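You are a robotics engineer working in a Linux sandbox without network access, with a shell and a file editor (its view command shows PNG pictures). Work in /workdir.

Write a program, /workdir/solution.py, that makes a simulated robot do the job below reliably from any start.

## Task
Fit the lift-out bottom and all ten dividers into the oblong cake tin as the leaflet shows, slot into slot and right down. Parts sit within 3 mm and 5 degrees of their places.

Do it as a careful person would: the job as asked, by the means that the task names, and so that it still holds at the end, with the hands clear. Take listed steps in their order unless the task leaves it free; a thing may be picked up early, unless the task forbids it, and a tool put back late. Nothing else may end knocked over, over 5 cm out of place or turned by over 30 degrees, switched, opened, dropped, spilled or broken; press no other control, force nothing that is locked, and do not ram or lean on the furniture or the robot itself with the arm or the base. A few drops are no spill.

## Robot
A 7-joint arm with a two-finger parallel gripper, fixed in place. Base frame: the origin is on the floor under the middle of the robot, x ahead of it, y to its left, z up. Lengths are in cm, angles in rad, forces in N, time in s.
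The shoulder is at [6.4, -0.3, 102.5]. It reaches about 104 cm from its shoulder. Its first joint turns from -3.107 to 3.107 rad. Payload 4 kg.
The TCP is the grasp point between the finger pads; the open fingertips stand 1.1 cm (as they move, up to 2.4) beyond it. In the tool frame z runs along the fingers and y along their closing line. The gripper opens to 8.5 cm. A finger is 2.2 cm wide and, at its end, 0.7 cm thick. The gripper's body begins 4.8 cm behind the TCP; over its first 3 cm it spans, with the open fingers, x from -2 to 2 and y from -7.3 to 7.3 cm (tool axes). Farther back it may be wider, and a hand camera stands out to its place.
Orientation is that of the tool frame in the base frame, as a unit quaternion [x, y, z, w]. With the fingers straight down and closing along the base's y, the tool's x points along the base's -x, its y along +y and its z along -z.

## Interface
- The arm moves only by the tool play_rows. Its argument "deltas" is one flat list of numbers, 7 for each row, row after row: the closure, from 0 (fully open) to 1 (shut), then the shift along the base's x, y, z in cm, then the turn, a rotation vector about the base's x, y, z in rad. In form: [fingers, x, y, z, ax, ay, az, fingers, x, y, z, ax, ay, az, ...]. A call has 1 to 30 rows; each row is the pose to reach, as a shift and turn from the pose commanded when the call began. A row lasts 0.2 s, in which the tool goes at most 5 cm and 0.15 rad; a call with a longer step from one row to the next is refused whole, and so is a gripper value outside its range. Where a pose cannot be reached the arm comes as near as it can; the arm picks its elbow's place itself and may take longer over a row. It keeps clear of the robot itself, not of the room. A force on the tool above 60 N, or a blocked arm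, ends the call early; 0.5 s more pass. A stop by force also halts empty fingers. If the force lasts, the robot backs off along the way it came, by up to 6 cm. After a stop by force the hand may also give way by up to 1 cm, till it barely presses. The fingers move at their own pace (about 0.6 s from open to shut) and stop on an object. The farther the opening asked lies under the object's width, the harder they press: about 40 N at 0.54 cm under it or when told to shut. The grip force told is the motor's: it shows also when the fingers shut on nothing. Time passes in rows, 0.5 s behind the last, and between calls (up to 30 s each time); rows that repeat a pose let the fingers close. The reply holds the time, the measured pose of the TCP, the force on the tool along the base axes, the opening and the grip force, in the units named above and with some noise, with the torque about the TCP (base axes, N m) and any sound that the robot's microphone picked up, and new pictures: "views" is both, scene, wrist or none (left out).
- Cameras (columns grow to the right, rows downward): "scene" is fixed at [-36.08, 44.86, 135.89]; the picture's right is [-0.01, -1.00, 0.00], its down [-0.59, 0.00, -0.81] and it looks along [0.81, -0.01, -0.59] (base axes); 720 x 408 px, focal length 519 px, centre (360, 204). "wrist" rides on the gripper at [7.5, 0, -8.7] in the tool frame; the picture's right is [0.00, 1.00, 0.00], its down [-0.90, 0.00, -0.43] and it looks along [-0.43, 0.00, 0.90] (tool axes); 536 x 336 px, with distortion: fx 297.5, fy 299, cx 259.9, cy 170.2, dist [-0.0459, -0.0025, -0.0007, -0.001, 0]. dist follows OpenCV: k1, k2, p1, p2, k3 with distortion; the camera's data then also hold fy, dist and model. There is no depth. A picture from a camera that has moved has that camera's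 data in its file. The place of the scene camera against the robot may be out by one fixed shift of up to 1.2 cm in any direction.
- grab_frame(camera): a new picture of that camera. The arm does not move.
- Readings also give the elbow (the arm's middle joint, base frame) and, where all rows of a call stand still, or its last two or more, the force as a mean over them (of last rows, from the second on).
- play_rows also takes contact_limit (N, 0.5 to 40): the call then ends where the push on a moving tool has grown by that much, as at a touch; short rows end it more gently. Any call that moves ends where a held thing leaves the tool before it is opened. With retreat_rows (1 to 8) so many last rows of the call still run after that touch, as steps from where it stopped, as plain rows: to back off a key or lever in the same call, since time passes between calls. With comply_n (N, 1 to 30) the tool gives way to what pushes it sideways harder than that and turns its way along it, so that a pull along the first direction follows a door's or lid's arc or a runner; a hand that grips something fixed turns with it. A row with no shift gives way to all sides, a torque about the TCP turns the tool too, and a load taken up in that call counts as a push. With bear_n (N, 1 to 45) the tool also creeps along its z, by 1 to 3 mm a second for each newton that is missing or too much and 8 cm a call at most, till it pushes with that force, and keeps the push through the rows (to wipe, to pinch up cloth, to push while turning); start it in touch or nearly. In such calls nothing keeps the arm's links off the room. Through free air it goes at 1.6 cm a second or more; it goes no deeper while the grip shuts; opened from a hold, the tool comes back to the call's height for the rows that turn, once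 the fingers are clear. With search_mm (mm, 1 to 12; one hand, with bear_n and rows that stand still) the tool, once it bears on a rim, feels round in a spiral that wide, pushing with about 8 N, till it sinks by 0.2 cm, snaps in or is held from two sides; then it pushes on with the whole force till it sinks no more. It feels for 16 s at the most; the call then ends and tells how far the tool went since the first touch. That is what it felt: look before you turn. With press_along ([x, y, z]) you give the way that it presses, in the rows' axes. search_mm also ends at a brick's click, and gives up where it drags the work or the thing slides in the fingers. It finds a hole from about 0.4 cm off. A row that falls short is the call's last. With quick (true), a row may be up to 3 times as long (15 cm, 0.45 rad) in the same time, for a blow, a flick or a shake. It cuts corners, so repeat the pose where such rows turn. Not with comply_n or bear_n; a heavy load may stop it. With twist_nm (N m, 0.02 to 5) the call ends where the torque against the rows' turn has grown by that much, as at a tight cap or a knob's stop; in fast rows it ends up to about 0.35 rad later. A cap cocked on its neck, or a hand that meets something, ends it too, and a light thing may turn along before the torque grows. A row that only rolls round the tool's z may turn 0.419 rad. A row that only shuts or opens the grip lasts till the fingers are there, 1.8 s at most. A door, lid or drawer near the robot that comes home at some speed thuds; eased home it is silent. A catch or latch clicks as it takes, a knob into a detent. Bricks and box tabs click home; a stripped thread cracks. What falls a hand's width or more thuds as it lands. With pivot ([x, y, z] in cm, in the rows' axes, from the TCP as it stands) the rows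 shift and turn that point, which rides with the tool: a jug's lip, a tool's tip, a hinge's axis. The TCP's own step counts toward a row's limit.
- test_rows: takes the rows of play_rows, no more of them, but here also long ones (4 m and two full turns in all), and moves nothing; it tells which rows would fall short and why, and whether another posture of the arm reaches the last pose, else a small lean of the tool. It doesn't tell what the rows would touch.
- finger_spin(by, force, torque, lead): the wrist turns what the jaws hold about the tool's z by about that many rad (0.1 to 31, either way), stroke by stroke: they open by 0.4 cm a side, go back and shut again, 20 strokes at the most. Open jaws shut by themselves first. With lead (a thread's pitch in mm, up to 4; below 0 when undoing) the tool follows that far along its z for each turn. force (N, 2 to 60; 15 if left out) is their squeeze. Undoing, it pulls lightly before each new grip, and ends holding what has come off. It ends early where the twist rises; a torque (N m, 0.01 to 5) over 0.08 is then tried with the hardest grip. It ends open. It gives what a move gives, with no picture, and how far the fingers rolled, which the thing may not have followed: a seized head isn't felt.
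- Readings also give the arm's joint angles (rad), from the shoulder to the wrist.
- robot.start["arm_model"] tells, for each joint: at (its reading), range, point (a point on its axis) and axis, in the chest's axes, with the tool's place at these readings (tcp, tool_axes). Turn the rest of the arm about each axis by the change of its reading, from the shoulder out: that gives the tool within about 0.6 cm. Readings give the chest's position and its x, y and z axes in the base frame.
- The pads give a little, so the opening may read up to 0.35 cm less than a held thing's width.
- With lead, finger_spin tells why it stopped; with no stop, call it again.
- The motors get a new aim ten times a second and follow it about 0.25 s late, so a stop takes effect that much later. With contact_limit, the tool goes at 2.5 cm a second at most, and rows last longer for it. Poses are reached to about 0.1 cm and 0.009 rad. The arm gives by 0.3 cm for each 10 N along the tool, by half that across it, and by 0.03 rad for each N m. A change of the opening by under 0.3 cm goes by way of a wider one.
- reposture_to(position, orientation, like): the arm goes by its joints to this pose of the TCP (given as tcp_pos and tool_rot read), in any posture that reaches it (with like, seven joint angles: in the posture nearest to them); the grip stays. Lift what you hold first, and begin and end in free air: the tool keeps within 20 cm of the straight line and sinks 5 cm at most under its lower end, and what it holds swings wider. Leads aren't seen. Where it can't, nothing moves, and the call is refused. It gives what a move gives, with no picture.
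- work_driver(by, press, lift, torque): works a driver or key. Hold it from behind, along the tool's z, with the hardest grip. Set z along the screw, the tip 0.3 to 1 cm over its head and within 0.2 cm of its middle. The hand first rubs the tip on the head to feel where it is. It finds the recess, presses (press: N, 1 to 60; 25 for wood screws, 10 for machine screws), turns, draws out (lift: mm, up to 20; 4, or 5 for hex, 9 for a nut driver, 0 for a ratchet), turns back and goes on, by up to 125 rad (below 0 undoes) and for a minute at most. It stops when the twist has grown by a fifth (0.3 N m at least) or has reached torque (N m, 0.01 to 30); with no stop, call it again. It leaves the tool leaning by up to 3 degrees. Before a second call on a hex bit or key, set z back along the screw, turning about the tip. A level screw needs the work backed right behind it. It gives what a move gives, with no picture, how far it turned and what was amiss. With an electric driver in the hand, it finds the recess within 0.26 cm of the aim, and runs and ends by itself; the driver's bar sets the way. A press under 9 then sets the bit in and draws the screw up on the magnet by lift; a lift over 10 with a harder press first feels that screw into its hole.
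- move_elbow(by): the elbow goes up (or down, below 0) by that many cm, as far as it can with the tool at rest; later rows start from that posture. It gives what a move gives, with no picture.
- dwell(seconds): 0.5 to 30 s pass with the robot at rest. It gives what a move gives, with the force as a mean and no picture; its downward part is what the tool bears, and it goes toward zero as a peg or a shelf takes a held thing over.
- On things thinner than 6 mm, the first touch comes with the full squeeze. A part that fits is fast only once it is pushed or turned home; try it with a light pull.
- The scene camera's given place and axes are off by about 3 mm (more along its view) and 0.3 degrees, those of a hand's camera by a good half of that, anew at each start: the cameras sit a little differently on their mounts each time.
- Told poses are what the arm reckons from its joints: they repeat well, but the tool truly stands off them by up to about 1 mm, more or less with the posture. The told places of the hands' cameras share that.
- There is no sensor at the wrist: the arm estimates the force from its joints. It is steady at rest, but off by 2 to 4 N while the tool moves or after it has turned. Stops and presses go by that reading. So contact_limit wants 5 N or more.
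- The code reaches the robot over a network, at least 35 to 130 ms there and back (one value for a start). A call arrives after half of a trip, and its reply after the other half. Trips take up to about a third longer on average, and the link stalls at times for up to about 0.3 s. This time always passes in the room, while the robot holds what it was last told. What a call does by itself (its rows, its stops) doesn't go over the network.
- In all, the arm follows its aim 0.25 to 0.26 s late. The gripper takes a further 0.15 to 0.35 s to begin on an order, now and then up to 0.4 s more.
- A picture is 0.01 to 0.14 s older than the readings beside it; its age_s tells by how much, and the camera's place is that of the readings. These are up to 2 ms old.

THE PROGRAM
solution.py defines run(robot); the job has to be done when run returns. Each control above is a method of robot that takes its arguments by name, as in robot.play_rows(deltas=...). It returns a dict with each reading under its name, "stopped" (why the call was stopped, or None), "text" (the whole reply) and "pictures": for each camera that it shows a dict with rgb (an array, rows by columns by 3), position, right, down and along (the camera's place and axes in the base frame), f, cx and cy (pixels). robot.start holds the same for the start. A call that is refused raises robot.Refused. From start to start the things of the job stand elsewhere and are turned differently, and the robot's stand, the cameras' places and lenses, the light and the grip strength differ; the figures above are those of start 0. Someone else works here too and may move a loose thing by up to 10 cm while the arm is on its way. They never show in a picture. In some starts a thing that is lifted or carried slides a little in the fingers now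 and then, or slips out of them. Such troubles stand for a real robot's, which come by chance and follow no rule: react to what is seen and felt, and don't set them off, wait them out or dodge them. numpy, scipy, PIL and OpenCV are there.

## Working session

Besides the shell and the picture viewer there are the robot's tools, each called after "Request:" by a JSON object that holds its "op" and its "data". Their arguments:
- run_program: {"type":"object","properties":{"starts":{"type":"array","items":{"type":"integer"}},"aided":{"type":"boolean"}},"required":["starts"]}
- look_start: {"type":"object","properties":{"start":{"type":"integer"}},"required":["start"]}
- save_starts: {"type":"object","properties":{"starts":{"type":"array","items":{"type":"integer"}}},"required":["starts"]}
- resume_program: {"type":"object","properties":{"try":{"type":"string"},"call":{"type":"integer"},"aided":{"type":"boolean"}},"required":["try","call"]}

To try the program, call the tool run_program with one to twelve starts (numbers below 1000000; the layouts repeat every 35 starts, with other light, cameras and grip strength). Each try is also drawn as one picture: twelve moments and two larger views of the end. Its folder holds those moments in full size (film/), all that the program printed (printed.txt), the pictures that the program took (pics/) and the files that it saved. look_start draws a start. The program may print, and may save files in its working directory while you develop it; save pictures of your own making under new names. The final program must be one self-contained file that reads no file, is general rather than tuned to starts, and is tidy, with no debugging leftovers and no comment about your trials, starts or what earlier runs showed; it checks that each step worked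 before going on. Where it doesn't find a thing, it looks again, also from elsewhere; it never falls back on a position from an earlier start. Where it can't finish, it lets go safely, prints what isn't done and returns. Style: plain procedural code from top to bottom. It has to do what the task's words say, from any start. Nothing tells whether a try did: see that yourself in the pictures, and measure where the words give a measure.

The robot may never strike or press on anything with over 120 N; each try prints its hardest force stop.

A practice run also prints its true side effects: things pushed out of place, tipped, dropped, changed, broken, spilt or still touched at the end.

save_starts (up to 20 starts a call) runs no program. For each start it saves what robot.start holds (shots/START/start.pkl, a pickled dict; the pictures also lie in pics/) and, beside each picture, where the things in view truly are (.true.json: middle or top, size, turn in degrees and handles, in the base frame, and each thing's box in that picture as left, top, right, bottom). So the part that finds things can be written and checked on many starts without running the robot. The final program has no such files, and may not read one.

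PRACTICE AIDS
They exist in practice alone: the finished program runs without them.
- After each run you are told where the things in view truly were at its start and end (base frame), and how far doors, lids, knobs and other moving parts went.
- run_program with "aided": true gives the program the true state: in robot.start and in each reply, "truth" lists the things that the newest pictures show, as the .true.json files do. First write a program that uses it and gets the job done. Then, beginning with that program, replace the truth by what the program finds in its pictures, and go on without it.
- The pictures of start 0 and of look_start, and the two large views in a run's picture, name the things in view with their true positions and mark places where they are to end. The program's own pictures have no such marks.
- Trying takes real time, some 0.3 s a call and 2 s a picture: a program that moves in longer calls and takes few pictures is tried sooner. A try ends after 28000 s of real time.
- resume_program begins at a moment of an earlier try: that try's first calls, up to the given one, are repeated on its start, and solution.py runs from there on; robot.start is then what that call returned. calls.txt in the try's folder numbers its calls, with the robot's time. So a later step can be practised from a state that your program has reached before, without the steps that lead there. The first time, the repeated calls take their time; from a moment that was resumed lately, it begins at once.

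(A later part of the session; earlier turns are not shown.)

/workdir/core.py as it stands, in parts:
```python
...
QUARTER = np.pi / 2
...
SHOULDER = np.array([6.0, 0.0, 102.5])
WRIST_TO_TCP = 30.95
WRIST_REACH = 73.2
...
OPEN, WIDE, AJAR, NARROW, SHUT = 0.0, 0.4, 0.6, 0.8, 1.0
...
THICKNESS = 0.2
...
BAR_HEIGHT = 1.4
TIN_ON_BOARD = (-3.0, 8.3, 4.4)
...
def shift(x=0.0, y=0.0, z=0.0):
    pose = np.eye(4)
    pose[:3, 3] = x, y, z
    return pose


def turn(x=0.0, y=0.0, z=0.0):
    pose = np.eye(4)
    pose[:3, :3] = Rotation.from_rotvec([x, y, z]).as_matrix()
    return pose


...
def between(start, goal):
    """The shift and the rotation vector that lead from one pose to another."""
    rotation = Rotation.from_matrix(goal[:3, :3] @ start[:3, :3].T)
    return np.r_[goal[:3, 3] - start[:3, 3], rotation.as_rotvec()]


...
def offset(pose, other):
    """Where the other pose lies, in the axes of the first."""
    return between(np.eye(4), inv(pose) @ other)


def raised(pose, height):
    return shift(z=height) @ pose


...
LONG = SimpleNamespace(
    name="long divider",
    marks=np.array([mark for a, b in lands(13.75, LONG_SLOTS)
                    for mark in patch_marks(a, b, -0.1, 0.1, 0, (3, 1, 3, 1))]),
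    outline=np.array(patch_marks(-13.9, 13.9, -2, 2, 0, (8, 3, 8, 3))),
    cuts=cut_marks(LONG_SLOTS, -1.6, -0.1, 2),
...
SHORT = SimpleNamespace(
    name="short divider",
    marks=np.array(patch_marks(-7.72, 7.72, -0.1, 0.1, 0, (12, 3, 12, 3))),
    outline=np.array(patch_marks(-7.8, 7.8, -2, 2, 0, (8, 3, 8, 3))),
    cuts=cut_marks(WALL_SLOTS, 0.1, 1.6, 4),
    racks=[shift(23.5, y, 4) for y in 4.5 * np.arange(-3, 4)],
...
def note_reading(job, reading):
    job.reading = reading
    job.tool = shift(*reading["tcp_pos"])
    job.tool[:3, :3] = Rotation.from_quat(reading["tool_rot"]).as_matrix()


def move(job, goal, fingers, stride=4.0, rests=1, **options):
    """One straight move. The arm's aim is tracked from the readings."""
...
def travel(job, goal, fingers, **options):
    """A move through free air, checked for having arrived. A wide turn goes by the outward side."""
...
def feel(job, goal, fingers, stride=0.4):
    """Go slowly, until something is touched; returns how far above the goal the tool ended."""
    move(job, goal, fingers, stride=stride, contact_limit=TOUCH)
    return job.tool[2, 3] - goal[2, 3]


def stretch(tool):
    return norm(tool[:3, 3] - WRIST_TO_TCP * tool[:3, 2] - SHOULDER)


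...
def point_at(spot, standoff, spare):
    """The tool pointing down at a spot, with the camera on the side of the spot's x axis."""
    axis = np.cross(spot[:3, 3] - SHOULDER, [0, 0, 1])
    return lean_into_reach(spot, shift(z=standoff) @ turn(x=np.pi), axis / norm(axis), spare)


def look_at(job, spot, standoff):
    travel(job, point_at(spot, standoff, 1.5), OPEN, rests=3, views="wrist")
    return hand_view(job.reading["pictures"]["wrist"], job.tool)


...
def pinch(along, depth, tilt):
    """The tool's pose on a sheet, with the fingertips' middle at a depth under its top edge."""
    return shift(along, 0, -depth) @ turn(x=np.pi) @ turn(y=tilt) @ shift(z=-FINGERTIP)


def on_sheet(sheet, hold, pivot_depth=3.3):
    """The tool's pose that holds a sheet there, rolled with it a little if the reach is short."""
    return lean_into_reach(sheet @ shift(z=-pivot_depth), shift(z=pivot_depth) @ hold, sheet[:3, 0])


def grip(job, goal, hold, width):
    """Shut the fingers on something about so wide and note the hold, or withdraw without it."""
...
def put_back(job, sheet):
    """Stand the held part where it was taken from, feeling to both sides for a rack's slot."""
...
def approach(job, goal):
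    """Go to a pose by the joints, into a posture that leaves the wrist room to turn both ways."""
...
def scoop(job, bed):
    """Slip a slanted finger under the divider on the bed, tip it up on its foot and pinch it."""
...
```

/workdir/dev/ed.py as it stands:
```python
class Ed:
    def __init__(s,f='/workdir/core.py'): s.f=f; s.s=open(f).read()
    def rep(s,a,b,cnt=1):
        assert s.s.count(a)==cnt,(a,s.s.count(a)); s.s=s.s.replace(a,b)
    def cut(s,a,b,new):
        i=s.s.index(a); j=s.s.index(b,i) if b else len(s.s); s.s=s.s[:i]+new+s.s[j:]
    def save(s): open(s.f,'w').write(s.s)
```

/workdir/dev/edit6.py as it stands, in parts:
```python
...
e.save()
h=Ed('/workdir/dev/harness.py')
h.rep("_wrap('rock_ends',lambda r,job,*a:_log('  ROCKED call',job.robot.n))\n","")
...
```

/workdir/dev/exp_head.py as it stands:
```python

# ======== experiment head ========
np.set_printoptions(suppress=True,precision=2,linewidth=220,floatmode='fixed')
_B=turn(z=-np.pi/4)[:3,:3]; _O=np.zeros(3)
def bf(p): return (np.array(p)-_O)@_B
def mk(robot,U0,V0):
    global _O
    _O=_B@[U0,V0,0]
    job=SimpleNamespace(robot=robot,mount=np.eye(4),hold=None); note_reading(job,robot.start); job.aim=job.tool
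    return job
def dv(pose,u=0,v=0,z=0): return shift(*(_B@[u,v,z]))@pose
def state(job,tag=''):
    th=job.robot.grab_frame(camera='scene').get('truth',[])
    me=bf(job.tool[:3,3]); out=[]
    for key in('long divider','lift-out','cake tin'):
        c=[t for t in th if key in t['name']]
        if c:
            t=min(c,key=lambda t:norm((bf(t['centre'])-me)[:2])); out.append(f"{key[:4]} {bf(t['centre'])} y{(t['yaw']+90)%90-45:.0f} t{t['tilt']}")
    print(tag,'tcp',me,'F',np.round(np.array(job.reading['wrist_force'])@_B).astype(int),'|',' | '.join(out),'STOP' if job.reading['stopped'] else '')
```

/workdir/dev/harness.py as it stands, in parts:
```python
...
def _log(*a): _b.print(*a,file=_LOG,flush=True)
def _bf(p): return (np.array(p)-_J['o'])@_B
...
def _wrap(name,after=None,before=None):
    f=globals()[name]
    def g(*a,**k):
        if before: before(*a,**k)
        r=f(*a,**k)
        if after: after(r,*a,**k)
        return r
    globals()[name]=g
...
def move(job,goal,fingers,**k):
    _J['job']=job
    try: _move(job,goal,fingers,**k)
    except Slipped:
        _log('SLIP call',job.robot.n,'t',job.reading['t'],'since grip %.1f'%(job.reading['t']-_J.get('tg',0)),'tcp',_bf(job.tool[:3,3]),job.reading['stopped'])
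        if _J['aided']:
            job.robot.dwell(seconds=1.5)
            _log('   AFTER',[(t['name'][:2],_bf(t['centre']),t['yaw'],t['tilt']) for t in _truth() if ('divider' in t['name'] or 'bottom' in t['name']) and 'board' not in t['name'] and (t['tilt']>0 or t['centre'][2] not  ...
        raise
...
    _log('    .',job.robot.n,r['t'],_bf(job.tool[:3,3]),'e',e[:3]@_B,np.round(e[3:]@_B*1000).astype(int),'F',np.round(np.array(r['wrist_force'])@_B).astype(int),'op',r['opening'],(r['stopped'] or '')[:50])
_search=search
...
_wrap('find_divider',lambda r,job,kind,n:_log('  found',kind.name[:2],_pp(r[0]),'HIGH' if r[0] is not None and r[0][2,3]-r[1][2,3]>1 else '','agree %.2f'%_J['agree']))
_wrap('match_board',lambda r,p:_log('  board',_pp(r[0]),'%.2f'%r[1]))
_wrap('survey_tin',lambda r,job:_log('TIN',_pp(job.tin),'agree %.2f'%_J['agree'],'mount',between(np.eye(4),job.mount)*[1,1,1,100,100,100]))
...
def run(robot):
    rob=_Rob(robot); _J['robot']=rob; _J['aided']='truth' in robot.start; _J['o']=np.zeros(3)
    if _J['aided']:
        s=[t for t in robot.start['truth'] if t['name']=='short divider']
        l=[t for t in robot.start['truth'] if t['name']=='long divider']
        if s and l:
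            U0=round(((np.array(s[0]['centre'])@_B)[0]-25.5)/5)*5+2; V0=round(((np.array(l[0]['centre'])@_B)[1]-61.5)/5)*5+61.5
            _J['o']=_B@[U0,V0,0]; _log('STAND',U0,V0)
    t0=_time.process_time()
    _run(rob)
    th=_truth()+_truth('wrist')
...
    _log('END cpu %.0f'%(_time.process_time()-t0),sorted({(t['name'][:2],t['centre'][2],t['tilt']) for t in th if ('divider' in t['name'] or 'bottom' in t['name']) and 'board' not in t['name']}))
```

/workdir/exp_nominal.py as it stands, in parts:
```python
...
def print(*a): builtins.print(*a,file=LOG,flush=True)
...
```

Request:
{"op": "resume_program", "data": {"try": "041_start22", "call": 453, "aided": true}}

```text
start 22: the program ran to its end; ended at 940 s after 10 calls; force stops 0; side effects: short divider is still touched; picture: runs/043_start22/film.png
truly, at the start (base frame, cm): lift-out bottom middle [28.6, 37.1, 77.1], turned -45.0 degrees; long divider middle [16.8, 63.1, 76.2], turned 45.0 degrees; long divider middle [19.7, 60.2, 76.2], turned 45.0 degrees; long divider middle [22.7, 57.2, 76.2], turned 45.0 degrees; short divider middle [44.9, 15.9, 76.2], turned -45.0 degrees; short divider middle [48.1, 19.1, 76.2], turned -45.0 degrees; short divider middle [51.3, 22.3, 76.2], turned -45.0 degrees; short divider middle [54.4, 25.5, 76.2], turned -45.0 degrees; short divider middle [57.6, 28.6, 76.2], turned -45.0 degrees; short divider middle [60.8, 31.8, 76.2], turned -45.0 degrees; short divider middle [64.0, 35.0, 76.2], turned -45.0 degrees; folded maroon t-shirt middle [71.2, 11.4, 76.1], turned -44.0 degrees; folded grey t-shirt middle [71.5, 12.4, 74.0], turned -46.0 degrees
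truly, at the end (base frame, cm): lift-out bottom middle [41.8, 50.0, 77.4], turned -45.0 degrees; long divider middle [39.0, 47.2, 76.7], turned 135.0 degrees; long divider middle [41.8, 50.0, 76.7], turned 135.0 degrees; long divider middle [44.5, 52.7, 76.7], turned 135.0 degrees; short divider middle [34.4, 57.4, 76.7], turned 45.0 degrees; short divider middle [48.3, 18.8, 85.3], turned 135.0 degrees; short divider middle [36.9, 54.9, 76.7], turned 45.0 degrees; short divider middle [39.3, 52.4, 76.7], turned 45.0 degrees; short divider middle [41.8, 49.9, 76.7], turned 45.0 degrees; short divider middle [44.3, 47.5, 76.7], turned 45.0 degrees; short divider middle [46.8, 45.1, 76.7], turned 45.0 degrees; folded maroon t-shirt middle [71.2, 11.4, 76.1], turned -44.0 degrees; folded grey t-shirt middle [71.5, 12.4, 74.0], turned -46.0 degrees; divider board middle [37.8, 42.1, 74.3], turned -45.0 degrees; oblong cake tin middle [41.6, 50.0, 76.4], turned -45.0 degrees
now elbow [ 14.16 -27.93 136.10] q [ 0.53  0.64  0.27  1.34 -0.17  1.18 -1.03] 
straight elbow [ 39.83 -44.84 127.99] q [-0.54  0.93 -1.04  2.35 -0.42 -0.55 -0.32] stopped in row 8: the arm was blocked (upper arm on somethin
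back elbow [ 14.44 -28.06 136.21] q [ 0.52  0.64  0.25  1.34 -0.16  1.18 -1.04] 
approach elbow [ 36.81 -42.21 130.70] q [-0.43  0.85 -0.80  2.43  0.12 -0.68 -0.85] 
stage elbow [ 42.32 -37.41 120.39] q [-0.37  1.14 -0.66  2.41  0.22 -0.91 -0.74] 
stage elbow [ 41.75 -36.56 120.70] q [-0.34  1.13 -0.67  2.38  0.20 -0.88 -0.75] 
stage elbow [ 41.04 -36.43 121.90] q [-0.33  1.10 -0.69  2.36  0.17 -0.85 -0.76] 
True
up elbow [ 38.28 -39.18 127.71] q [-0.37  0.94 -0.76  2.38  0.11 -0.73 -0.82] 
upright elbow [ 15.09 -32.39 138.70] q [ 0.43  0.53  0.02  1.70 -0.02  0.90 -1.19]
```

```bash
cd /workdir; cat > dev/edit16.py <<'E'
from ed import Ed
e=Ed()
e.rep('bed=shift(-27.0, -3.7, BAR_HEIGHT + THICKNESS) @ turn(z=QUARTER),','beds=[shift(-27.0, -3.7, BAR_HEIGHT + THICKNESS) @ turn(z=QUARTER)],')
e.rep('bed=shift(23.5, -2.8, BAR_HEIGHT + THICKNESS),','beds=[shift(23.5, y - 2.8, BAR_HEIGHT + THICKNESS) for y in 4.5 * np.arange(4)],')
e.rep('offset(flat, job.board @ kind.bed)[2]','offset(flat, job.board @ kind.beds[0])[2]')
e.rep('''    bed = job.board @ kind.bed
''','''    # The farthest bed in reach, lest the slanted hand fold the arm and swing the elbow out.
    beds = [job.board @ bed for bed in kind.beds]
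    bed = beds[sum(stretch(raised(bed, 9) @ pinch(0, 0, 0)) < WRIST_REACH for bed in beds[1:])]
''')
e.rep('# Racks, the rest and the bed are','# Racks, the rest and the beds are')
e.rep('A fallen one is laid on the bed:','A fallen one is laid on a bed:')
e.save()
E
(cd dev; python3 edit16.py); sed -i 's/job.board@kind.bed,r/job.board@kind.beds[0],r/' dev/e6.py
python3 - <<'E'
s=open('/workdir/dev/harness.py').read()
s=s.replace("    e=between(goal,job.tool); r=job.reading\n","    e=between(goal,job.tool); r=job.reading; _J.setdefault('el',[]).append(_bf(r['elbow']))\n")
s=s.replace("    _log('END cpu","    el=np.array(_J['el']); d=norm(el[:,:2]-[44,-48],axis=1); _log('ELBOW nearest to shelf',el[d.argmin()],'%.0f'%d.min(),'maxU %.0f minU %.0f minz %.0f'%(el[:,0].max(),el[:,0].min(),el[:,2].min()))\n    _log('END cpu")
open('/workdir/dev/harness.py','w').write(s)
E
cat > dev/e11.py <<'E'

def run(robot):
    s=[t for t in robot.start['truth'] if t['name']=='short divider']; l=[t for t in robot.start['truth'] if t['name']=='long divider']
    U0=round(((np.array(s[0]['centre'])@_B)[0]-25.5)/5)*5+2; V0=round(((np.array(l[0]['centre'])@_B)[1]-61.5)/5)*5+61.5
    job=mk(robot,U0,V0)
    job.board=shift(*_O)@shift(z=74.2)@turn(z=-np.pi/4)
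    def s(tag): print(tag,'elbow',bf(job.reading['elbow']),'q',np.array(job.reading['joint angles']),(job.reading['stopped'] or '')[:60])
    spot=job.board@shift(*TIN_ON_BOARD)@shift(y=6)@turn(z=QUARTER)
    approach(job,point_at(spot,32,1.5))
    for kind in (LONG,SHORT):
        beds=[job.board@bed for bed in kind.beds]
        k=sum(stretch(raised(bed, 9) @ pinch(0, 0, 0)) < WRIST_REACH for bed in beds[1:]); bed=beds[k]
        tool=lambda ahead,height: bed@shift(0,ahead,height)@turn(x=0.94)@pinch(0,0,0)
        look_at(job,bed@shift(5),18); s('%d %d bed %d look'%(U0,V0,k))
        move(job,tool(-1.25,7),AJAR); s('scoop')
        look_at(job,bed@shift(5),18)
E
cat core.py dev/exp_head.py dev/e11.py > solution.py
```

```text
(no output)
```

Request:
{"op": "run_program", "data": {"starts": [7,2,24,6,13], "aided": true}}

```text
start 7: the program ran to its end; ended at 27 s after 7 calls; force stops 0; side effects: none; picture: runs/044_start7/film.png
truly, at the start (base frame, cm): lift-out bottom middle [27.4, 27.6, 77.1], turned 136.0 degrees; long divider middle [16.8, 56.1, 76.2], turned 45.0 degrees; long divider middle [19.7, 53.1, 76.2], turned 45.0 degrees; long divider middle [22.7, 50.1, 76.2], turned 45.0 degrees; short divider middle [44.9, 8.8, 76.2], turned -45.0 degrees; short divider middle [48.1, 12.0, 76.2], turned -45.0 degrees; short divider middle [51.3, 15.2, 76.2], turned -45.0 degrees; short divider middle [54.4, 18.4, 76.2], turned -45.0 degrees; short divider middle [57.6, 21.6, 76.2], turned -45.0 degrees; short divider middle [60.8, 24.7, 76.2], turned -45.0 degrees; short divider middle [64.0, 27.9, 76.2], turned -45.0 degrees; divider board middle [37.8, 35.0, 74.3], turned -45.0 degrees; folded maroon t-shirt middle [71.2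, 4.4, 76.1], turned -44.0 degrees; oblong cake tin middle [41.6, 43.0, 76.4], turned -45.0 degrees; folded grey t-shirt middle [71.5, 5.3, 74.0], turned -46.0 degrees
truly, at the end (base frame, cm): lift-out bottom middle [27.4, 27.6, 77.1], turned 136.0 degrees; long divider middle [16.8, 56.1, 76.2], turned 45.0 degrees; long divider middle [19.7, 53.1, 76.2], turned 45.0 degrees; long divider middle [22.7, 50.1, 76.2], turned 45.0 degrees; short divider middle [44.9, 8.8, 76.2], turned -45.0 degrees; short divider middle [48.1, 12.0, 76.2], turned -45.0 degrees; short divider middle [51.3, 15.2, 76.2], turned -45.0 degrees; short divider middle [54.4, 18.4, 76.2], turned -45.0 degrees; short divider middle [57.6, 21.6, 76.2], turned -45.0 degrees; short divider middle [60.8, 24.7, 76.2], turned -45.0 degrees; short divider middle [64.0, 27.9, 76.2], turned -45.0 degrees; folded maroon t-shirt middle [71.2, 4.4, 76.1], turned -44.0 degrees; folded grey t-shirt middle [71.5, 5.3, 74.0], turned -46.0 degrees; divider board middle [37.8, 35.0, 74.3], turned -45.0 degrees; oblong cake tin middle [41.6, 43.0, 76.4], turned -45.0 degrees; leaflet middle [62.1, 57.6, 86.3], turned -40.0 degrees
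2 51 bed 0 look elbow [-12.47 -24.64 134.80] q [ 1.38  0.69  0.11  1.20 -0.07  1.25 -0.49] 
scoop elbow [ 19.08 -16.12 125.21] q [ 0.31  1.01 -0.79  1.88 -0.65  0.49  0.58] 
2 51 bed 3 look elbow [ 11.80 -15.65 128.59] q [ 0.51  0.90  0.42  0.84 -0.33  1.46 -0.98] 
scoop elbow [ 41.21 -39.54 116.39] q [-0.56  1.25 -1.20  2.11 -0.54 -0.58  0.07]

start 2: the program ran to its end; ended at 27 s after 7 calls; force stops 0; side effects: none; picture: runs/044_start2/film.png
truly, at the start (base frame, cm): lift-out bottom middle [25.1, 40.7, 77.1], turned -45.0 degrees; long divider middle [13.2, 66.7, 76.2], turned 45.0 degrees; long divider middle [16.2, 63.7, 76.2], turned 45.0 degrees; long divider middle [19.2, 60.7, 76.2], turned 45.0 degrees; short divider middle [41.4, 19.4, 76.2], turned -45.0 degrees; short divider middle [44.5, 22.6, 76.2], turned -45.0 degrees; short divider middle [47.7, 25.8, 76.2], turned -45.0 degrees; short divider middle [50.9, 29.0, 76.2], turned -45.0 degrees; short divider middle [54.1, 32.2, 76.2], turned -45.0 degrees; short divider middle [57.3, 35.4, 76.2], turned -45.0 degrees; short divider middle [60.5, 38.5, 76.2], turned -45.0 degrees; divider board middle [34.3, 45.6, 74.3], turned -45.0 degrees; folded maroon t-shirt middle [67.7, 15.0, 76.1], turned -44.0 degrees; oblong cake tin middle [38.0, 53.6, 76.4], turned -45.0 degrees; folded grey t-shirt middle [68.0, 15.9, 74.0], turned -46.0 degrees
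truly, at the end (base frame, cm): lift-out bottom middle [25.1, 40.7, 77.1], turned -45.0 degrees; long divider middle [13.2, 66.7, 76.2], turned 45.0 degrees; long divider middle [16.2, 63.7, 76.2], turned 45.0 degrees; long divider middle [19.2, 60.7, 76.2], turned 45.0 degrees; short divider middle [41.4, 19.4, 76.2], turned -45.0 degrees; short divider middle [44.5, 22.6, 76.2], turned -45.0 degrees; short divider middle [47.7, 25.8, 76.2], turned -45.0 degrees; short divider middle [50.9, 29.0, 76.2], turned -45.0 degrees; short divider middle [54.1, 32.2, 76.2], turned -45.0 degrees; short divider middle [57.3, 35.4, 76.2], turned -45.0 degrees; short divider middle [60.5, 38.5, 76.2], turned -45.0 degrees; folded maroon t-shirt middle [67.7, 15.0, 76.1], turned -44.0 degrees; folded grey t-shirt middle [68.0, 15.9, 74.0], turned -46.0 degrees; divider board middle [34.3, 45.6, 74.3], turned -45.0 degrees; oblong cake tin middle [38.0, 53.6, 76.4], turned -45.0 degrees; leaflet middle [56.4, 70.3, 86.3], turned -41.0 degrees
-8 56 bed 0 look elbow [ -8.40 -24.11 125.91] q [ 1.44  0.98  0.07  0.63 -0.05  1.54 -0.62] 
scoop elbow [ 20.88 -16.78 123.39] q [ 0.57  1.06 -0.75  1.66 -0.66  0.47  0.43] 
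-8 56 bed 3 look elbow [ 17.55 -18.54 127.11] q [ 0.65  0.94  0.36  0.73 -0.29  1.50 -1.20] 
scoop elbow [ 39.83 -30.75 125.81] q [-0.10  0.99 -0.85  2.12 -0.26 -0.68 -0.64]

start 24: the program ran to its end; ended at 28 s after 7 calls; force stops 0; side effects: none; picture: runs/044_start24/film.png
truly, at the start (base frame, cm): lift-out bottom middle [33.4, 23.6, 77.1], turned 135.0 degrees; long divider middle [20.3, 52.5, 76.2], turned 45.0 degrees; long divider middle [23.3, 49.6, 76.2], turned 45.0 degrees; long divider middle [26.2, 46.6, 76.2], turned 45.0 degrees; short divider middle [48.4, 5.3, 76.2], turned -45.0 degrees; short divider middle [51.6, 8.5, 76.2], turned -45.0 degrees; short divider middle [54.8, 11.7, 76.2], turned -45.0 degrees; short divider middle [58.0, 14.8, 76.2], turned -45.0 degrees; short divider middle [61.2, 18.0, 76.2], turned -45.0 degrees; short divider middle [64.3, 21.2, 76.2], turned -45.0 degrees; short divider middle [67.5, 24.4, 76.2], turned -45.0 degrees; folded maroon t-shirt middle [74.8, 0.8, 76.1], turned -44.0 degrees
truly, at the end (base frame, cm): lift-out bottom middle [33.4, 23.6, 77.1], turned 135.0 degrees; long divider middle [20.3, 52.5, 76.2], turned 45.0 degrees; long divider middle [23.3, 49.6, 76.2], turned 45.0 degrees; long divider middle [26.2, 46.6, 76.2], turned 45.0 degrees; short divider middle [48.4, 5.3, 76.2], turned -45.0 degrees; short divider middle [51.6, 8.5, 76.2], turned -45.0 degrees; short divider middle [54.8, 11.7, 76.2], turned -45.0 degrees; short divider middle [58.0, 14.8, 76.2], turned -45.0 degrees; short divider middle [61.2, 18.0, 76.2], turned -45.0 degrees; short divider middle [64.3, 21.2, 76.2], turned -45.0 degrees; short divider middle [67.5, 24.4, 76.2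], turned -45.0 degrees; folded maroon t-shirt middle [74.8, 0.8, 76.1], turned -44.0 degrees; folded grey t-shirt middle [75.1, 1.8, 74.0], turned -46.0 degrees; divider board middle [41.4, 31.5, 74.3], turned -45.0 degrees; oblong cake tin middle [45.1, 39.5, 76.4], turned -45.0 degrees
7 51 bed 0 look elbow [-14.41 -25.14 136.30] q [ 1.29  0.64  0.09  1.31 -0.06  1.20 -0.41] 
scoop elbow [ 14.86 -17.91 127.00] q [ 0.26  0.96 -0.67  1.88 -0.71  0.64  0.70] 
7 51 bed 3 look elbow [ 10.68 -15.16 126.22] q [ 0.41  0.97  0.39  0.68 -0.31  1.53 -0.95] 
scoop elbow [ 37.61 -43.36 113.61] q [-0.67  1.32 -1.26  2.00 -0.74 -0.48  0.39]

start 6: the program ran to its end; ended at 26 s after 7 calls; force stops 0; side effects: none; picture: runs/044_start6/film.png
truly, at the start (base frame, cm): lift-out bottom middle [39.2, 26.5, 77.1], turned -45.0 degrees; long divider middle [27.4, 52.5, 76.2], turned 45.0 degrees; long divider middle [30.3, 49.6, 76.2], turned 45.0 degrees; long divider middle [33.3, 46.6, 76.2], turned 45.0 degrees; short divider middle [55.5, 5.3, 76.2], turned -45.0 degrees; short divider middle [58.7, 8.5, 76.2], turned -45.0 degrees; short divider middle [61.9, 11.7, 76.2], turned -45.0 degrees; short divider middle [65.1, 14.8, 76.2], turned -45.0 degrees; short divider middle [68.2, 18.0, 76.2], turned -45.0 degrees; short divider middle [71.4, 21.2, 76.2], turned -45.0 degrees; short divider middle [74.6, 24.4, 76.2], turned -45.0 degrees; divider board middle [48.4, 31.5, 74.3], turned -45.0 degrees; oblong cake tin middle [52.2, 39.5, 76.4], turned -45.0 degrees
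truly, at the end (base frame, cm): lift-out bottom middle [39.2, 26.5, 77.1], turned -45.0 degrees; long divider middle [27.4, 52.5, 76.2], turned 45.0 degrees; long divider middle [30.3, 49.6, 76.2], turned 45.0 degrees; long divider middle [33.3, 46.6, 76.2], turned 45.0 degrees; short divider middle [55.5, 5.3, 76.2], turned -45.0 degrees; short divider middle [58.7, 8.5, 76.2], turned -45.0 degrees; short divider middle [61.9, 11.7, 76.2], turned -45.0 degrees; short divider middle [65.1, 14.8, 76.2], turned -45.0 degrees; short divider middle [68.2, 18.0, 76.2], turned -45.0 degrees; short divider middle [71.4, 21.2, 76.2], turned -45.0 degrees; short divider middle [74.6, 24.4, 76.2], turned -45.0 degrees; folded maroon t-shirt middle [81.8, 0.8, 76.1], turned -44.0 degrees; folded grey t-shirt middle [82.1, 1.8, 74.0], turned -46.0 degrees; divider board middle [48.4, 31.5, 74.3], turned -45.0 degrees; oblong cake tin middle [52.2, 39.5, 76.4], turned -45.0 degrees; leaflet middle [66.5, 56.4, 86.3], turned -47.0 degrees
12 56 bed 0 look elbow [-17.80 -27.37 134.90] q [ 1.19  0.69  0.12  1.21 -0.08  1.24 -0.29] 
scoop elbow [  7.44 -21.93 127.40] q [ 0.34  0.94 -0.43  1.68 -0.76  0.91  0.74] 
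12 56 bed 3 look elbow [  8.28 -19.11 122.80] q [ 0.35  1.06  0.44  0.49 -0.39  1.54 -0.94] 
scoop elbow [ 31.13 -44.47 116.69] q [-0.56  1.24 -1.12  1.76 -0.92 -0.28  0.51]

start 13: the program ran to its end; ended at 28 s after 7 calls; force stops 0; side effects: none; picture: runs/044_start13/film.png
truly, at the start (base frame, cm): lift-out bottom middle [42.8, 37.1, 77.1], turned -45.0 degrees; long divider middle [30.9, 63.1, 76.2], turned 45.0 degrees; long divider middle [33.9, 60.2, 76.2], turned 45.0 degrees; long divider middle [36.8, 57.2, 76.2], turned 45.0 degrees; short divider middle [59.0, 15.9, 76.2], turned -45.0 degrees; short divider middle [62.2, 19.1, 76.2], turned -45.0 degrees; short divider middle [65.4, 22.3, 76.2], turned -45.0 degrees; short divider middle [68.6, 25.5, 76.2], turned -45.0 degrees; short divider middle [71.8, 28.6, 76.2], turned -45.0 degrees; short divider middle [75.0, 31.8, 76.2], turned -45.0 degrees; short divider middle [78.1, 35.0, 76.2], turned -45.0 degrees
truly, at the end (base frame, cm): lift-out bottom middle [42.8, 37.1, 77.1], turned -45.0 degrees; long divider middle [30.9, 63.1, 76.2], turned 45.0 degrees; long divider middle [33.9, 60.2, 76.2], turned 45.0 degrees; long divider middle [36.8, 57.2, 76.2], turned 45.0 degrees; short divider middle [59.0, 15.9, 76.2], turned -45.0 degrees; short divider middle [62.2, 19.1, 76.2], turned -45.0 degrees; short divider middle [65.4, 22.3, 76.2], turned -45.0 degrees; short divider middle [68.6, 25.5, 76.2], turned -45.0 degrees; short divider middle [71.8, 28.6, 76.2], turned -45.0 degrees; short divider middle [75.0, 31.8, 76.2], turned -45.0 degrees; short divider middle [78.1, 35.0, 76.2], turned -45.0 degrees; folded maroon t-shirt middle [85.4, 11.4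, 76.1], turned -44.0 degrees; folded grey t-shirt middle [85.7, 12.4, 74.0], turned -46.0 degrees; divider board middle [52.0, 42.1, 74.3], turned -45.0 degrees; oblong cake tin middle [55.7, 50.1, 76.4], turned -45.0 degrees
7 66 bed 0 look elbow [-16.89 -28.58 123.28] q [ 1.20  1.05  0.24  0.49 -0.21  1.61 -0.31] 
scoop elbow [  5.45 -26.77 123.51] q [ 0.57  1.05 -0.28  1.30 -0.83  1.06  0.58] 
7 66 bed 1 look elbow [ 10.76 -27.69 122.19] q [ 0.43  1.07  0.50  0.46 -0.45  1.60 -1.00] 
scoop elbow [ 36.21 -52.42 115.20] q [-0.52  1.28 -1.19  1.84 -0.79 -0.42  0.36]
```

```bash
cd /workdir; cat > dev/edit17.py <<'E'
from ed import Ed
e=Ed()
e.rep('beds=[shift(-27.0, -3.7, BAR_HEIGHT + THICKNESS) @ turn(z=QUARTER)],','bed=shift(-27.0, -3.7, BAR_HEIGHT + THICKNESS) @ turn(z=QUARTER),')
e.rep('beds=[shift(23.5, y - 2.8, BAR_HEIGHT + THICKNESS) for y in 4.5 * np.arange(4)],','bed=shift(23.5, 1.7, BAR_HEIGHT + THICKNESS),')
e.rep('offset(flat, job.board @ kind.beds[0])[2]','offset(flat, job.board @ kind.bed)[2]')
e.cut('    # The farthest bed in reach','    for _ in range(6):','    bed = job.board @ kind.bed\n')
e.rep('# Racks, the rest and the beds are','# Racks, the rest and the bed are')
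e.rep('A fallen one is laid on a bed:','A fallen one is laid on the bed:')
e.rep('''    def tool(ahead, height):
        return bed @ shift(0, ahead, height) @ turn(x=0.94) @ pinch(0, 0, 0)

    travel(job, tool(-1.25, 7), AJAR)
''','''    def tool(ahead, height, slant=0.94):
        return bed @ shift(0, ahead, height) @ turn(x=slant) @ pinch(0, 0, 0)

    # Slanting the hand swings the elbow out towards the room, so it is raised on the way.
    for slant in (0.3, 0.55, 0.75, 0.94):
        travel(job, tool(-1.25, 5, slant), AJAR)
        note_reading(job, job.robot.move_elbow(by=20))
''')
e.save()
E
(cd dev; python3 edit17.py); sed -i 's/job.board@kind.beds\[0\],r/job.board@kind.bed,r/' dev/e6.py
python3 - <<'E'
s=open('/workdir/dev/e11.py').read()
s=s[:s.index('    for kind in')]+'''    for kind in (LONG,SHORT):
        bed=job.board@kind.bed
        tool=lambda ahead,height,sl: bed@shift(0,ahead,height)@turn(x=sl)@pinch(0,0,0)
        look_at(job,bed@shift(5),18); out=[U0,V0]
        for sl in (.3,.55,.75,.94):
            move(job,tool(-1.25,11,sl),AJAR); out.append(bf(job.reading['elbow']).round().astype(int))
            note_reading(job,robot.move_elbow(by=20))
        print(*out); s('raised')
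        move(job,tool(-1.25,5.5,.94),AJAR); s('lower')
        look_at(job,bed@shift(5),18); s('back')
'''
open('/workdir/dev/e11.py','w').write(s)
E
cat core.py dev/exp_head.py dev/e11.py > solution.py
```

```text
(no output)
```

Request:
{"op": "run_program", "data": {"starts": [7,2,13], "aided": true}}

```text
start 7: the program ran to its end; ended at 49 s after 23 calls; force stops 0; side effects: none; picture: runs/045_start7/film.png
truly, at the start (base frame, cm): lift-out bottom middle [27.4, 27.6, 77.1], turned 136.0 degrees; long divider middle [16.8, 56.1, 76.2], turned 45.0 degrees; long divider middle [19.7, 53.1, 76.2], turned 45.0 degrees; long divider middle [22.7, 50.1, 76.2], turned 45.0 degrees; short divider middle [44.9, 8.8, 76.2], turned -45.0 degrees; short divider middle [48.1, 12.0, 76.2], turned -45.0 degrees; short divider middle [51.3, 15.2, 76.2], turned -45.0 degrees; short divider middle [54.4, 18.4, 76.2], turned -45.0 degrees; short divider middle [57.6, 21.6, 76.2], turned -45.0 degrees; short divider middle [60.8, 24.7, 76.2], turned -45.0 degrees; short divider middle [64.0, 27.9, 76.2], turned -45.0 degrees; divider board middle [37.8, 35.0, 74.3], turned -45.0 degrees; folded maroon t-shirt middle [71.2, 4.4, 76.1], turned -44.0 degrees; oblong cake tin middle [41.6, 43.0, 76.4], turned -45.0 degrees; folded grey t-shirt middle [71.5, 5.3, 74.0], turned -46.0 degrees
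truly, at the end (base frame, cm): lift-out bottom middle [27.4, 27.6, 77.1], turned 136.0 degrees; long divider middle [16.8, 56.1, 76.2], turned 45.0 degrees; long divider middle [19.7, 53.1, 76.2], turned 45.0 degrees; long divider middle [22.7, 50.1, 76.2], turned 45.0 degrees; short divider middle [44.9, 8.8, 76.2], turned -45.0 degrees; short divider middle [48.1, 12.0, 76.2], turned -45.0 degrees; short divider middle [51.3, 15.2, 76.2], turned -45.0 degrees; short divider middle [54.4, 18.4, 76.2], turned -45.0 degrees; short divider middle [57.6, 21.6, 76.2], turned -45.0 degrees; short divider middle [60.8, 24.7, 76.2], turned -45.0 degrees; short divider middle [64.0, 27.9, 76.2], turned -45.0 degrees; folded maroon t-shirt middle [71.2, 4.4, 76.1], turned -44.0 degrees; folded grey t-shirt middle [71.5, 5.3, 74.0], turned -46.0 degrees; divider board middle [37.8, 35.0, 74.3], turned -45.0 degrees; oblong cake tin middle [41.6, 43.0, 76.4], turned -45.0 degrees; leaflet middle [62.1, 57.6, 86.3], turned -40.0 degrees
2 51.5 [ -5 -26 138] [  2 -24 137] [  8 -21 135] [ 11 -19 132]
raised elbow [  4.36 -19.13 133.71] q [ 0.73  0.74 -0.12  1.89 -1.19  0.96  0.92] 
lower elbow [  4.87 -15.36 129.81] q [ 0.72  0.87 -0.13  1.90 -1.27  0.90  1.08] 
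back elbow [-19.75 -28.09 132.80] q [ 1.66  0.76  0.68  1.22 -0.47  1.32 -0.22] 
2 51.5 [  0 -22 136] [ 17 -35 140] [ 31 -44 133] [ 24 -36 137]
raised elbow [ 21.55 -33.34 137.19] q [-0.14  0.60 -0.16  2.34  0.89 -0.73 -1.70] 
lower elbow [ 25.65 -28.80 132.19] q [-0.10  0.79 -0.11  2.35  0.77 -0.88 -1.50] 
back elbow [ 17.52 -25.92 135.39] q [ 0.18  0.68 -0.20  1.25  0.13  1.22 -1.17]

start 2: the program ran to its end; ended at 47 s after 23 calls; force stops 0; side effects: none; picture: runs/045_start2/film.png
truly, at the start (base frame, cm): lift-out bottom middle [25.1, 40.7, 77.1], turned -45.0 degrees; long divider middle [13.2, 66.7, 76.2], turned 45.0 degrees; long divider middle [16.2, 63.7, 76.2], turned 45.0 degrees; long divider middle [19.2, 60.7, 76.2], turned 45.0 degrees; short divider middle [41.4, 19.4, 76.2], turned -45.0 degrees; short divider middle [44.5, 22.6, 76.2], turned -45.0 degrees; short divider middle [47.7, 25.8, 76.2], turned -45.0 degrees; short divider middle [50.9, 29.0, 76.2], turned -45.0 degrees; short divider middle [54.1, 32.2, 76.2], turned -45.0 degrees; short divider middle [57.3, 35.4, 76.2], turned -45.0 degrees; short divider middle [60.5, 38.5, 76.2], turned -45.0 degrees; divider board middle [34.3, 45.6, 74.3], turned -45.0 degrees; folded maroon t-shirt middle [67.7, 15.0, 76.1], turned -44.0 degrees; oblong cake tin middle [38.0, 53.6, 76.4], turned -45.0 degrees; folded grey t-shirt middle [68.0, 15.9, 74.0], turned -46.0 degrees
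truly, at the end (base frame, cm): lift-out bottom middle [25.1, 40.7, 77.1], turned -45.0 degrees; long divider middle [13.2, 66.7, 76.2], turned 45.0 degrees; long divider middle [16.2, 63.7, 76.2], turned 45.0 degrees; long divider middle [19.2, 60.7, 76.2], turned 45.0 degrees; short divider middle [41.4, 19.4, 76.2], turned -45.0 degrees; short divider middle [44.5, 22.6, 76.2], turned -45.0 degrees; short divider middle [47.7, 25.8, 76.2], turned -45.0 degrees; short divider middle [50.9, 29.0, 76.2], turned -45.0 degrees; short divider middle [54.1, 32.2, 76.2], turned -45.0 degrees; short divider middle [57.3, 35.4, 76.2], turned -45.0 degrees; short divider middle [60.5, 38.5, 76.2], turned -45.0 degrees; folded maroon t-shirt middle [67.7, 15.0, 76.1], turned -44.0 degrees; folded grey t-shirt middle [68.0, 15.9, 74.0], turned -46.0 degrees; divider board middle [34.3, 45.6, 74.3], turned -45.0 degrees; oblong cake tin middle [38.0, 53.6, 76.4], turned -45.0 degrees; leaflet middle [56.4, 70.3, 86.3], turned -41.0 degrees
-8 56.5 [  0 -27 133] [  6 -25 134] [  9 -23 133] [  8 -22 131]
raised elbow [  7.79 -21.94 131.30] q [ 0.95  0.82 -0.09  1.67 -1.24  0.90  0.73] 
lower elbow [  7.58 -18.87 127.61] q [ 0.94  0.93 -0.10  1.67 -1.32  0.87  0.88] 
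back elbow [-13.43 -27.15 124.41] q [ 1.60  1.01  0.68  0.65 -0.56  1.59 -0.43] 
-8 56.5 [  3 -27 135] [ 19 -35 140] [ 37 -39 134] [ 30 -34 136]
raised elbow [ 28.29 -33.66 136.58] q [ 0.09  0.63 -0.37  2.39  0.25 -0.72 -1.35] 
lower elbow [ 31.12 -28.15 131.29] q [ 0.14  0.82 -0.31  2.40  0.26 -0.92 -1.29] 
back elbow [ 23.13 -27.65 134.78] q [ 0.39  0.70 -0.19  1.22  0.13  1.24 -1.37]

start 13: the program ran to its end; ended at 48 s after 23 calls; force stops 0; side effects: none; picture: runs/045_start13/film.png
truly, at the start (base frame, cm): lift-out bottom middle [42.8, 37.1, 77.1], turned -45.0 degrees; long divider middle [30.9, 63.1, 76.2], turned 45.0 degrees; long divider middle [33.9, 60.2, 76.2], turned 45.0 degrees; long divider middle [36.8, 57.2, 76.2], turned 45.0 degrees; short divider middle [59.0, 15.9, 76.2], turned -45.0 degrees; short divider middle [62.2, 19.1, 76.2], turned -45.0 degrees; short divider middle [65.4, 22.3, 76.2], turned -45.0 degrees; short divider middle [68.6, 25.5, 76.2], turned -45.0 degrees; short divider middle [71.8, 28.6, 76.2], turned -45.0 degrees; short divider middle [75.0, 31.8, 76.2], turned -45.0 degrees; short divider middle [78.1, 35.0, 76.2], turned -45.0 degrees
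truly, at the end (base frame, cm): lift-out bottom middle [42.8, 37.1, 77.1], turned -45.0 degrees; long divider middle [30.9, 63.1, 76.2], turned 45.0 degrees; long divider middle [33.9, 60.2, 76.2], turned 45.0 degrees; long divider middle [36.8, 57.2, 76.2], turned 45.0 degrees; short divider middle [59.0, 15.9, 76.2], turned -45.0 degrees; short divider middle [62.2, 19.1, 76.2], turned -45.0 degrees; short divider middle [65.4, 22.3, 76.2], turned -45.0 degrees; short divider middle [68.6, 25.5, 76.2], turned -45.0 degrees; short divider middle [71.8, 28.6, 76.2], turned -45.0 degrees; short divider middle [75.0, 31.8, 76.2], turned -45.0 degrees; short divider middle [78.1, 35.0, 76.2], turned -45.0 degrees; folded maroon t-shirt middle [85.4, 11.4, 76.1], turned -44.0 degrees; folded grey t-shirt middle [85.7, 12.4, 74.0], turned -46.0 degrees; divider board middle [52.0, 42.1, 74.3], turned -45.0 degrees; oblong cake tin middle [55.7, 50.1, 76.4], turned -45.0 degrees
7 66.5 [-11 -32 131] [ -5 -31 130] [  0 -30 129] [  5 -28 126]
raised elbow [  4.31 -28.03 125.93] q [ 0.60  0.98 -0.23  1.29 -0.85  1.13  0.53] 
lower elbow [  4.89 -26.20 122.83] q [ 0.59  1.07 -0.24  1.31 -0.86  1.05  0.61] 
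back elbow [-17.19 -28.61 123.19] q [ 1.20  1.05  0.27  0.48 -0.24  1.62 -0.29] 
7 66.5 [  4 -31 130] [  8 -37 134] [ 18 -44 134] [ 35 -53 119]
raised elbow [ 21.92 -44.93 131.81] q [-0.15  0.81 -0.46  1.85  0.87 -0.34 -1.78] 
lower elbow [ 22.42 -41.03 128.71] q [-0.07  0.90 -0.33  1.86  0.79 -0.48 -1.68] 
back elbow [ 18.09 -30.92 121.21] q [ 0.21  1.12 -0.65  0.43  0.59  1.61 -1.26]
```

```bash
cd /workdir; cat > dev/edit18.py <<'E'
from ed import Ed
e=Ed()
e.rep('WRIST_TO_TCP = 30.95\n','UPPER_ARM, FOREARM, WRIST_TO_TCP = 42.1, 31.4, 30.95\n')
e.cut('def approach(','def find_tin','')
e.cut('def stretch(','def lean_into_reach','''def wrist(tool):
    """Where the wrist is from the shoulder."""
    return tool[:3, 3] - WRIST_TO_TCP * tool[:3, 2] - SHOULDER


def stretch(tool):
    return norm(wrist(tool))


def twist(tool):
    """How far the hand camera is turned away from the arm's outward direction."""
    x, y, _ = tool[:3, 3] - SHOULDER
    return (np.arctan2(tool[1, 0], tool[0, 0]) - np.arctan2(y, x) + np.pi) % (2 * np.pi) - np.pi


def elbow_up(tool):
    """The joint angles that reach a pose with the elbow straight up."""
    x, y, z = wrist(tool)
    swing = np.arctan2(y, x)
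    bend = np.arccos((stretch(tool) ** 2 - UPPER_ARM ** 2 - FOREARM ** 2) / (2 * UPPER_ARM * FOREARM))
    lean = np.arctan2(np.hypot(x, y), z) - np.angle(UPPER_ARM + FOREARM * np.exp(1j * bend))
    hand = inv(turn(z=swing) @ turn(y=lean + bend)) @ tool @ turn(z=np.pi)
    roll = np.arctan(hand[1, 2] / hand[0, 2])
    hand = turn(z=-roll) @ hand
    pitch, spin = np.arctan2(hand[0, 2], hand[2, 2]), np.arctan2(hand[1, 0], hand[1, 1])
    return [swing, lean, 0.0, bend, -roll, pitch, -spin]


def approach(job, goal):
    """Go to a pose by the joints, with the elbow up and clear of the room; False if refused."""
    try:
        note_reading(job, job.robot.reposture_to(
            position=goal[:3, 3].tolist(), like=elbow_up(goal),
            orientation=Rotation.from_matrix(goal[:3, :3]).as_quat().tolist()))
    except job.robot.Refused:
        return False
    job.aim = job.tool
    return True


''')
e.cut('def scoop(','def take_fallen','''def scoop(job, bed):
    """Slip a slanted finger under the divider on the bed, tip it up on its foot and pinch it."""
    def tool(ahead, height):
        return bed @ shift(0, ahead, height) @ turn(x=0.94) @ pinch(0, 0, 0)

    if not approach(job, tool(-1.25, 12)):
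        return False
    travel(job, tool(-1.25, 3), AJAR, stride=2.0)
    stages = ((-1.25, 0.69), (0.2, 0.69), (1.05, 1.65))
    taken = (all(feel(job, tool(*stage), AJAR, stride=0.3) < 0.4 for stage in stages)
             and grip(job, job.aim, pinch(0, 1.3, 0), THICKNESS))
    try:
        travel(job, tool(-1.25, 12), SHUT if taken else AJAR, stride=1.0)
    finally:
        approach(job, on_sheet(raised(bed, 14), pinch(0, 1.3, 0)))
    return taken


''')
e.rep('''            travel(job, raised(job.aim, 5), SHUT, stride=1.0)
            put_back(job, job.board''','''            put_back(job, job.board''')
e.save()
E
(cd dev; python3 edit18.py); awk 'length>100{print FILENAME": "FNR}' core.py; python3 -c "
from core import *
t=shift(27.42,33.62,101.97)@turn(y=np.pi); print(np.round(elbow_up(t),3))"; grep -n "bearing" core.py
```

```text
core.py: 395
[1.004 0.246 0.    1.663 0.    1.233 2.138]
```

```bash
cd /workdir; cat > dev/edit19.py <<'E'
from ed import Ed
e=Ed()
e.rep('''    bend = np.arccos((stretch(tool) ** 2 - UPPER_ARM ** 2 - FOREARM ** 2) / (2 * UPPER_ARM * FOREARM))
''','''    cosine = (stretch(tool) ** 2 - UPPER_ARM ** 2 - FOREARM ** 2) / (2 * UPPER_ARM * FOREARM)
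    bend = np.arccos(min(cosine, 1))
''')
e.cut('    if not approach(job, tool(-1.25, 12)):','def take_fallen','''    clear = tool(-1.25, 12)
    if not approach(job, clear):
        return False
    travel(job, tool(-1.25, 3), AJAR, stride=2.0)
    stages = ((-1.25, 0.69), (0.2, 0.69), (1.05, 1.65))
    if all(feel(job, tool(*stage), AJAR, stride=0.3) < 0.4 for stage in stages):
        if grip(job, job.aim, pinch(0, 1.3, 0), THICKNESS):
            with contextlib.suppress(Slipped):
                travel(job, clear, SHUT, stride=1.0)
    if job.hold is None:
        travel(job, clear, AJAR, stride=1.0)
    approach(job, on_sheet(raised(bed, 14), pinch(0, 1.3, 0)))
    return job.hold is not None


''')
e.save()
E
(cd dev; python3 edit19.py); awk 'length>100{print FILENAME": "FNR}' core.py
python3 - <<'E'
s=open('/workdir/dev/harness.py').read()
s=s.replace("_wrap('match_board'","_wrap('approach',lambda r,job,g:_log('  APPROACH',r,_bf(job.reading['elbow']),np.array(job.reading['joint angles'])-elbow_up(g),job.reading['stopped']))\n_wrap('match_board'")
open('/workdir/dev/harness.py','w').write(s)
E
cat core.py dev/harness.py dev/e6.py > solution.py; python3 -c "import solution"
```

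```text
(no output)
```

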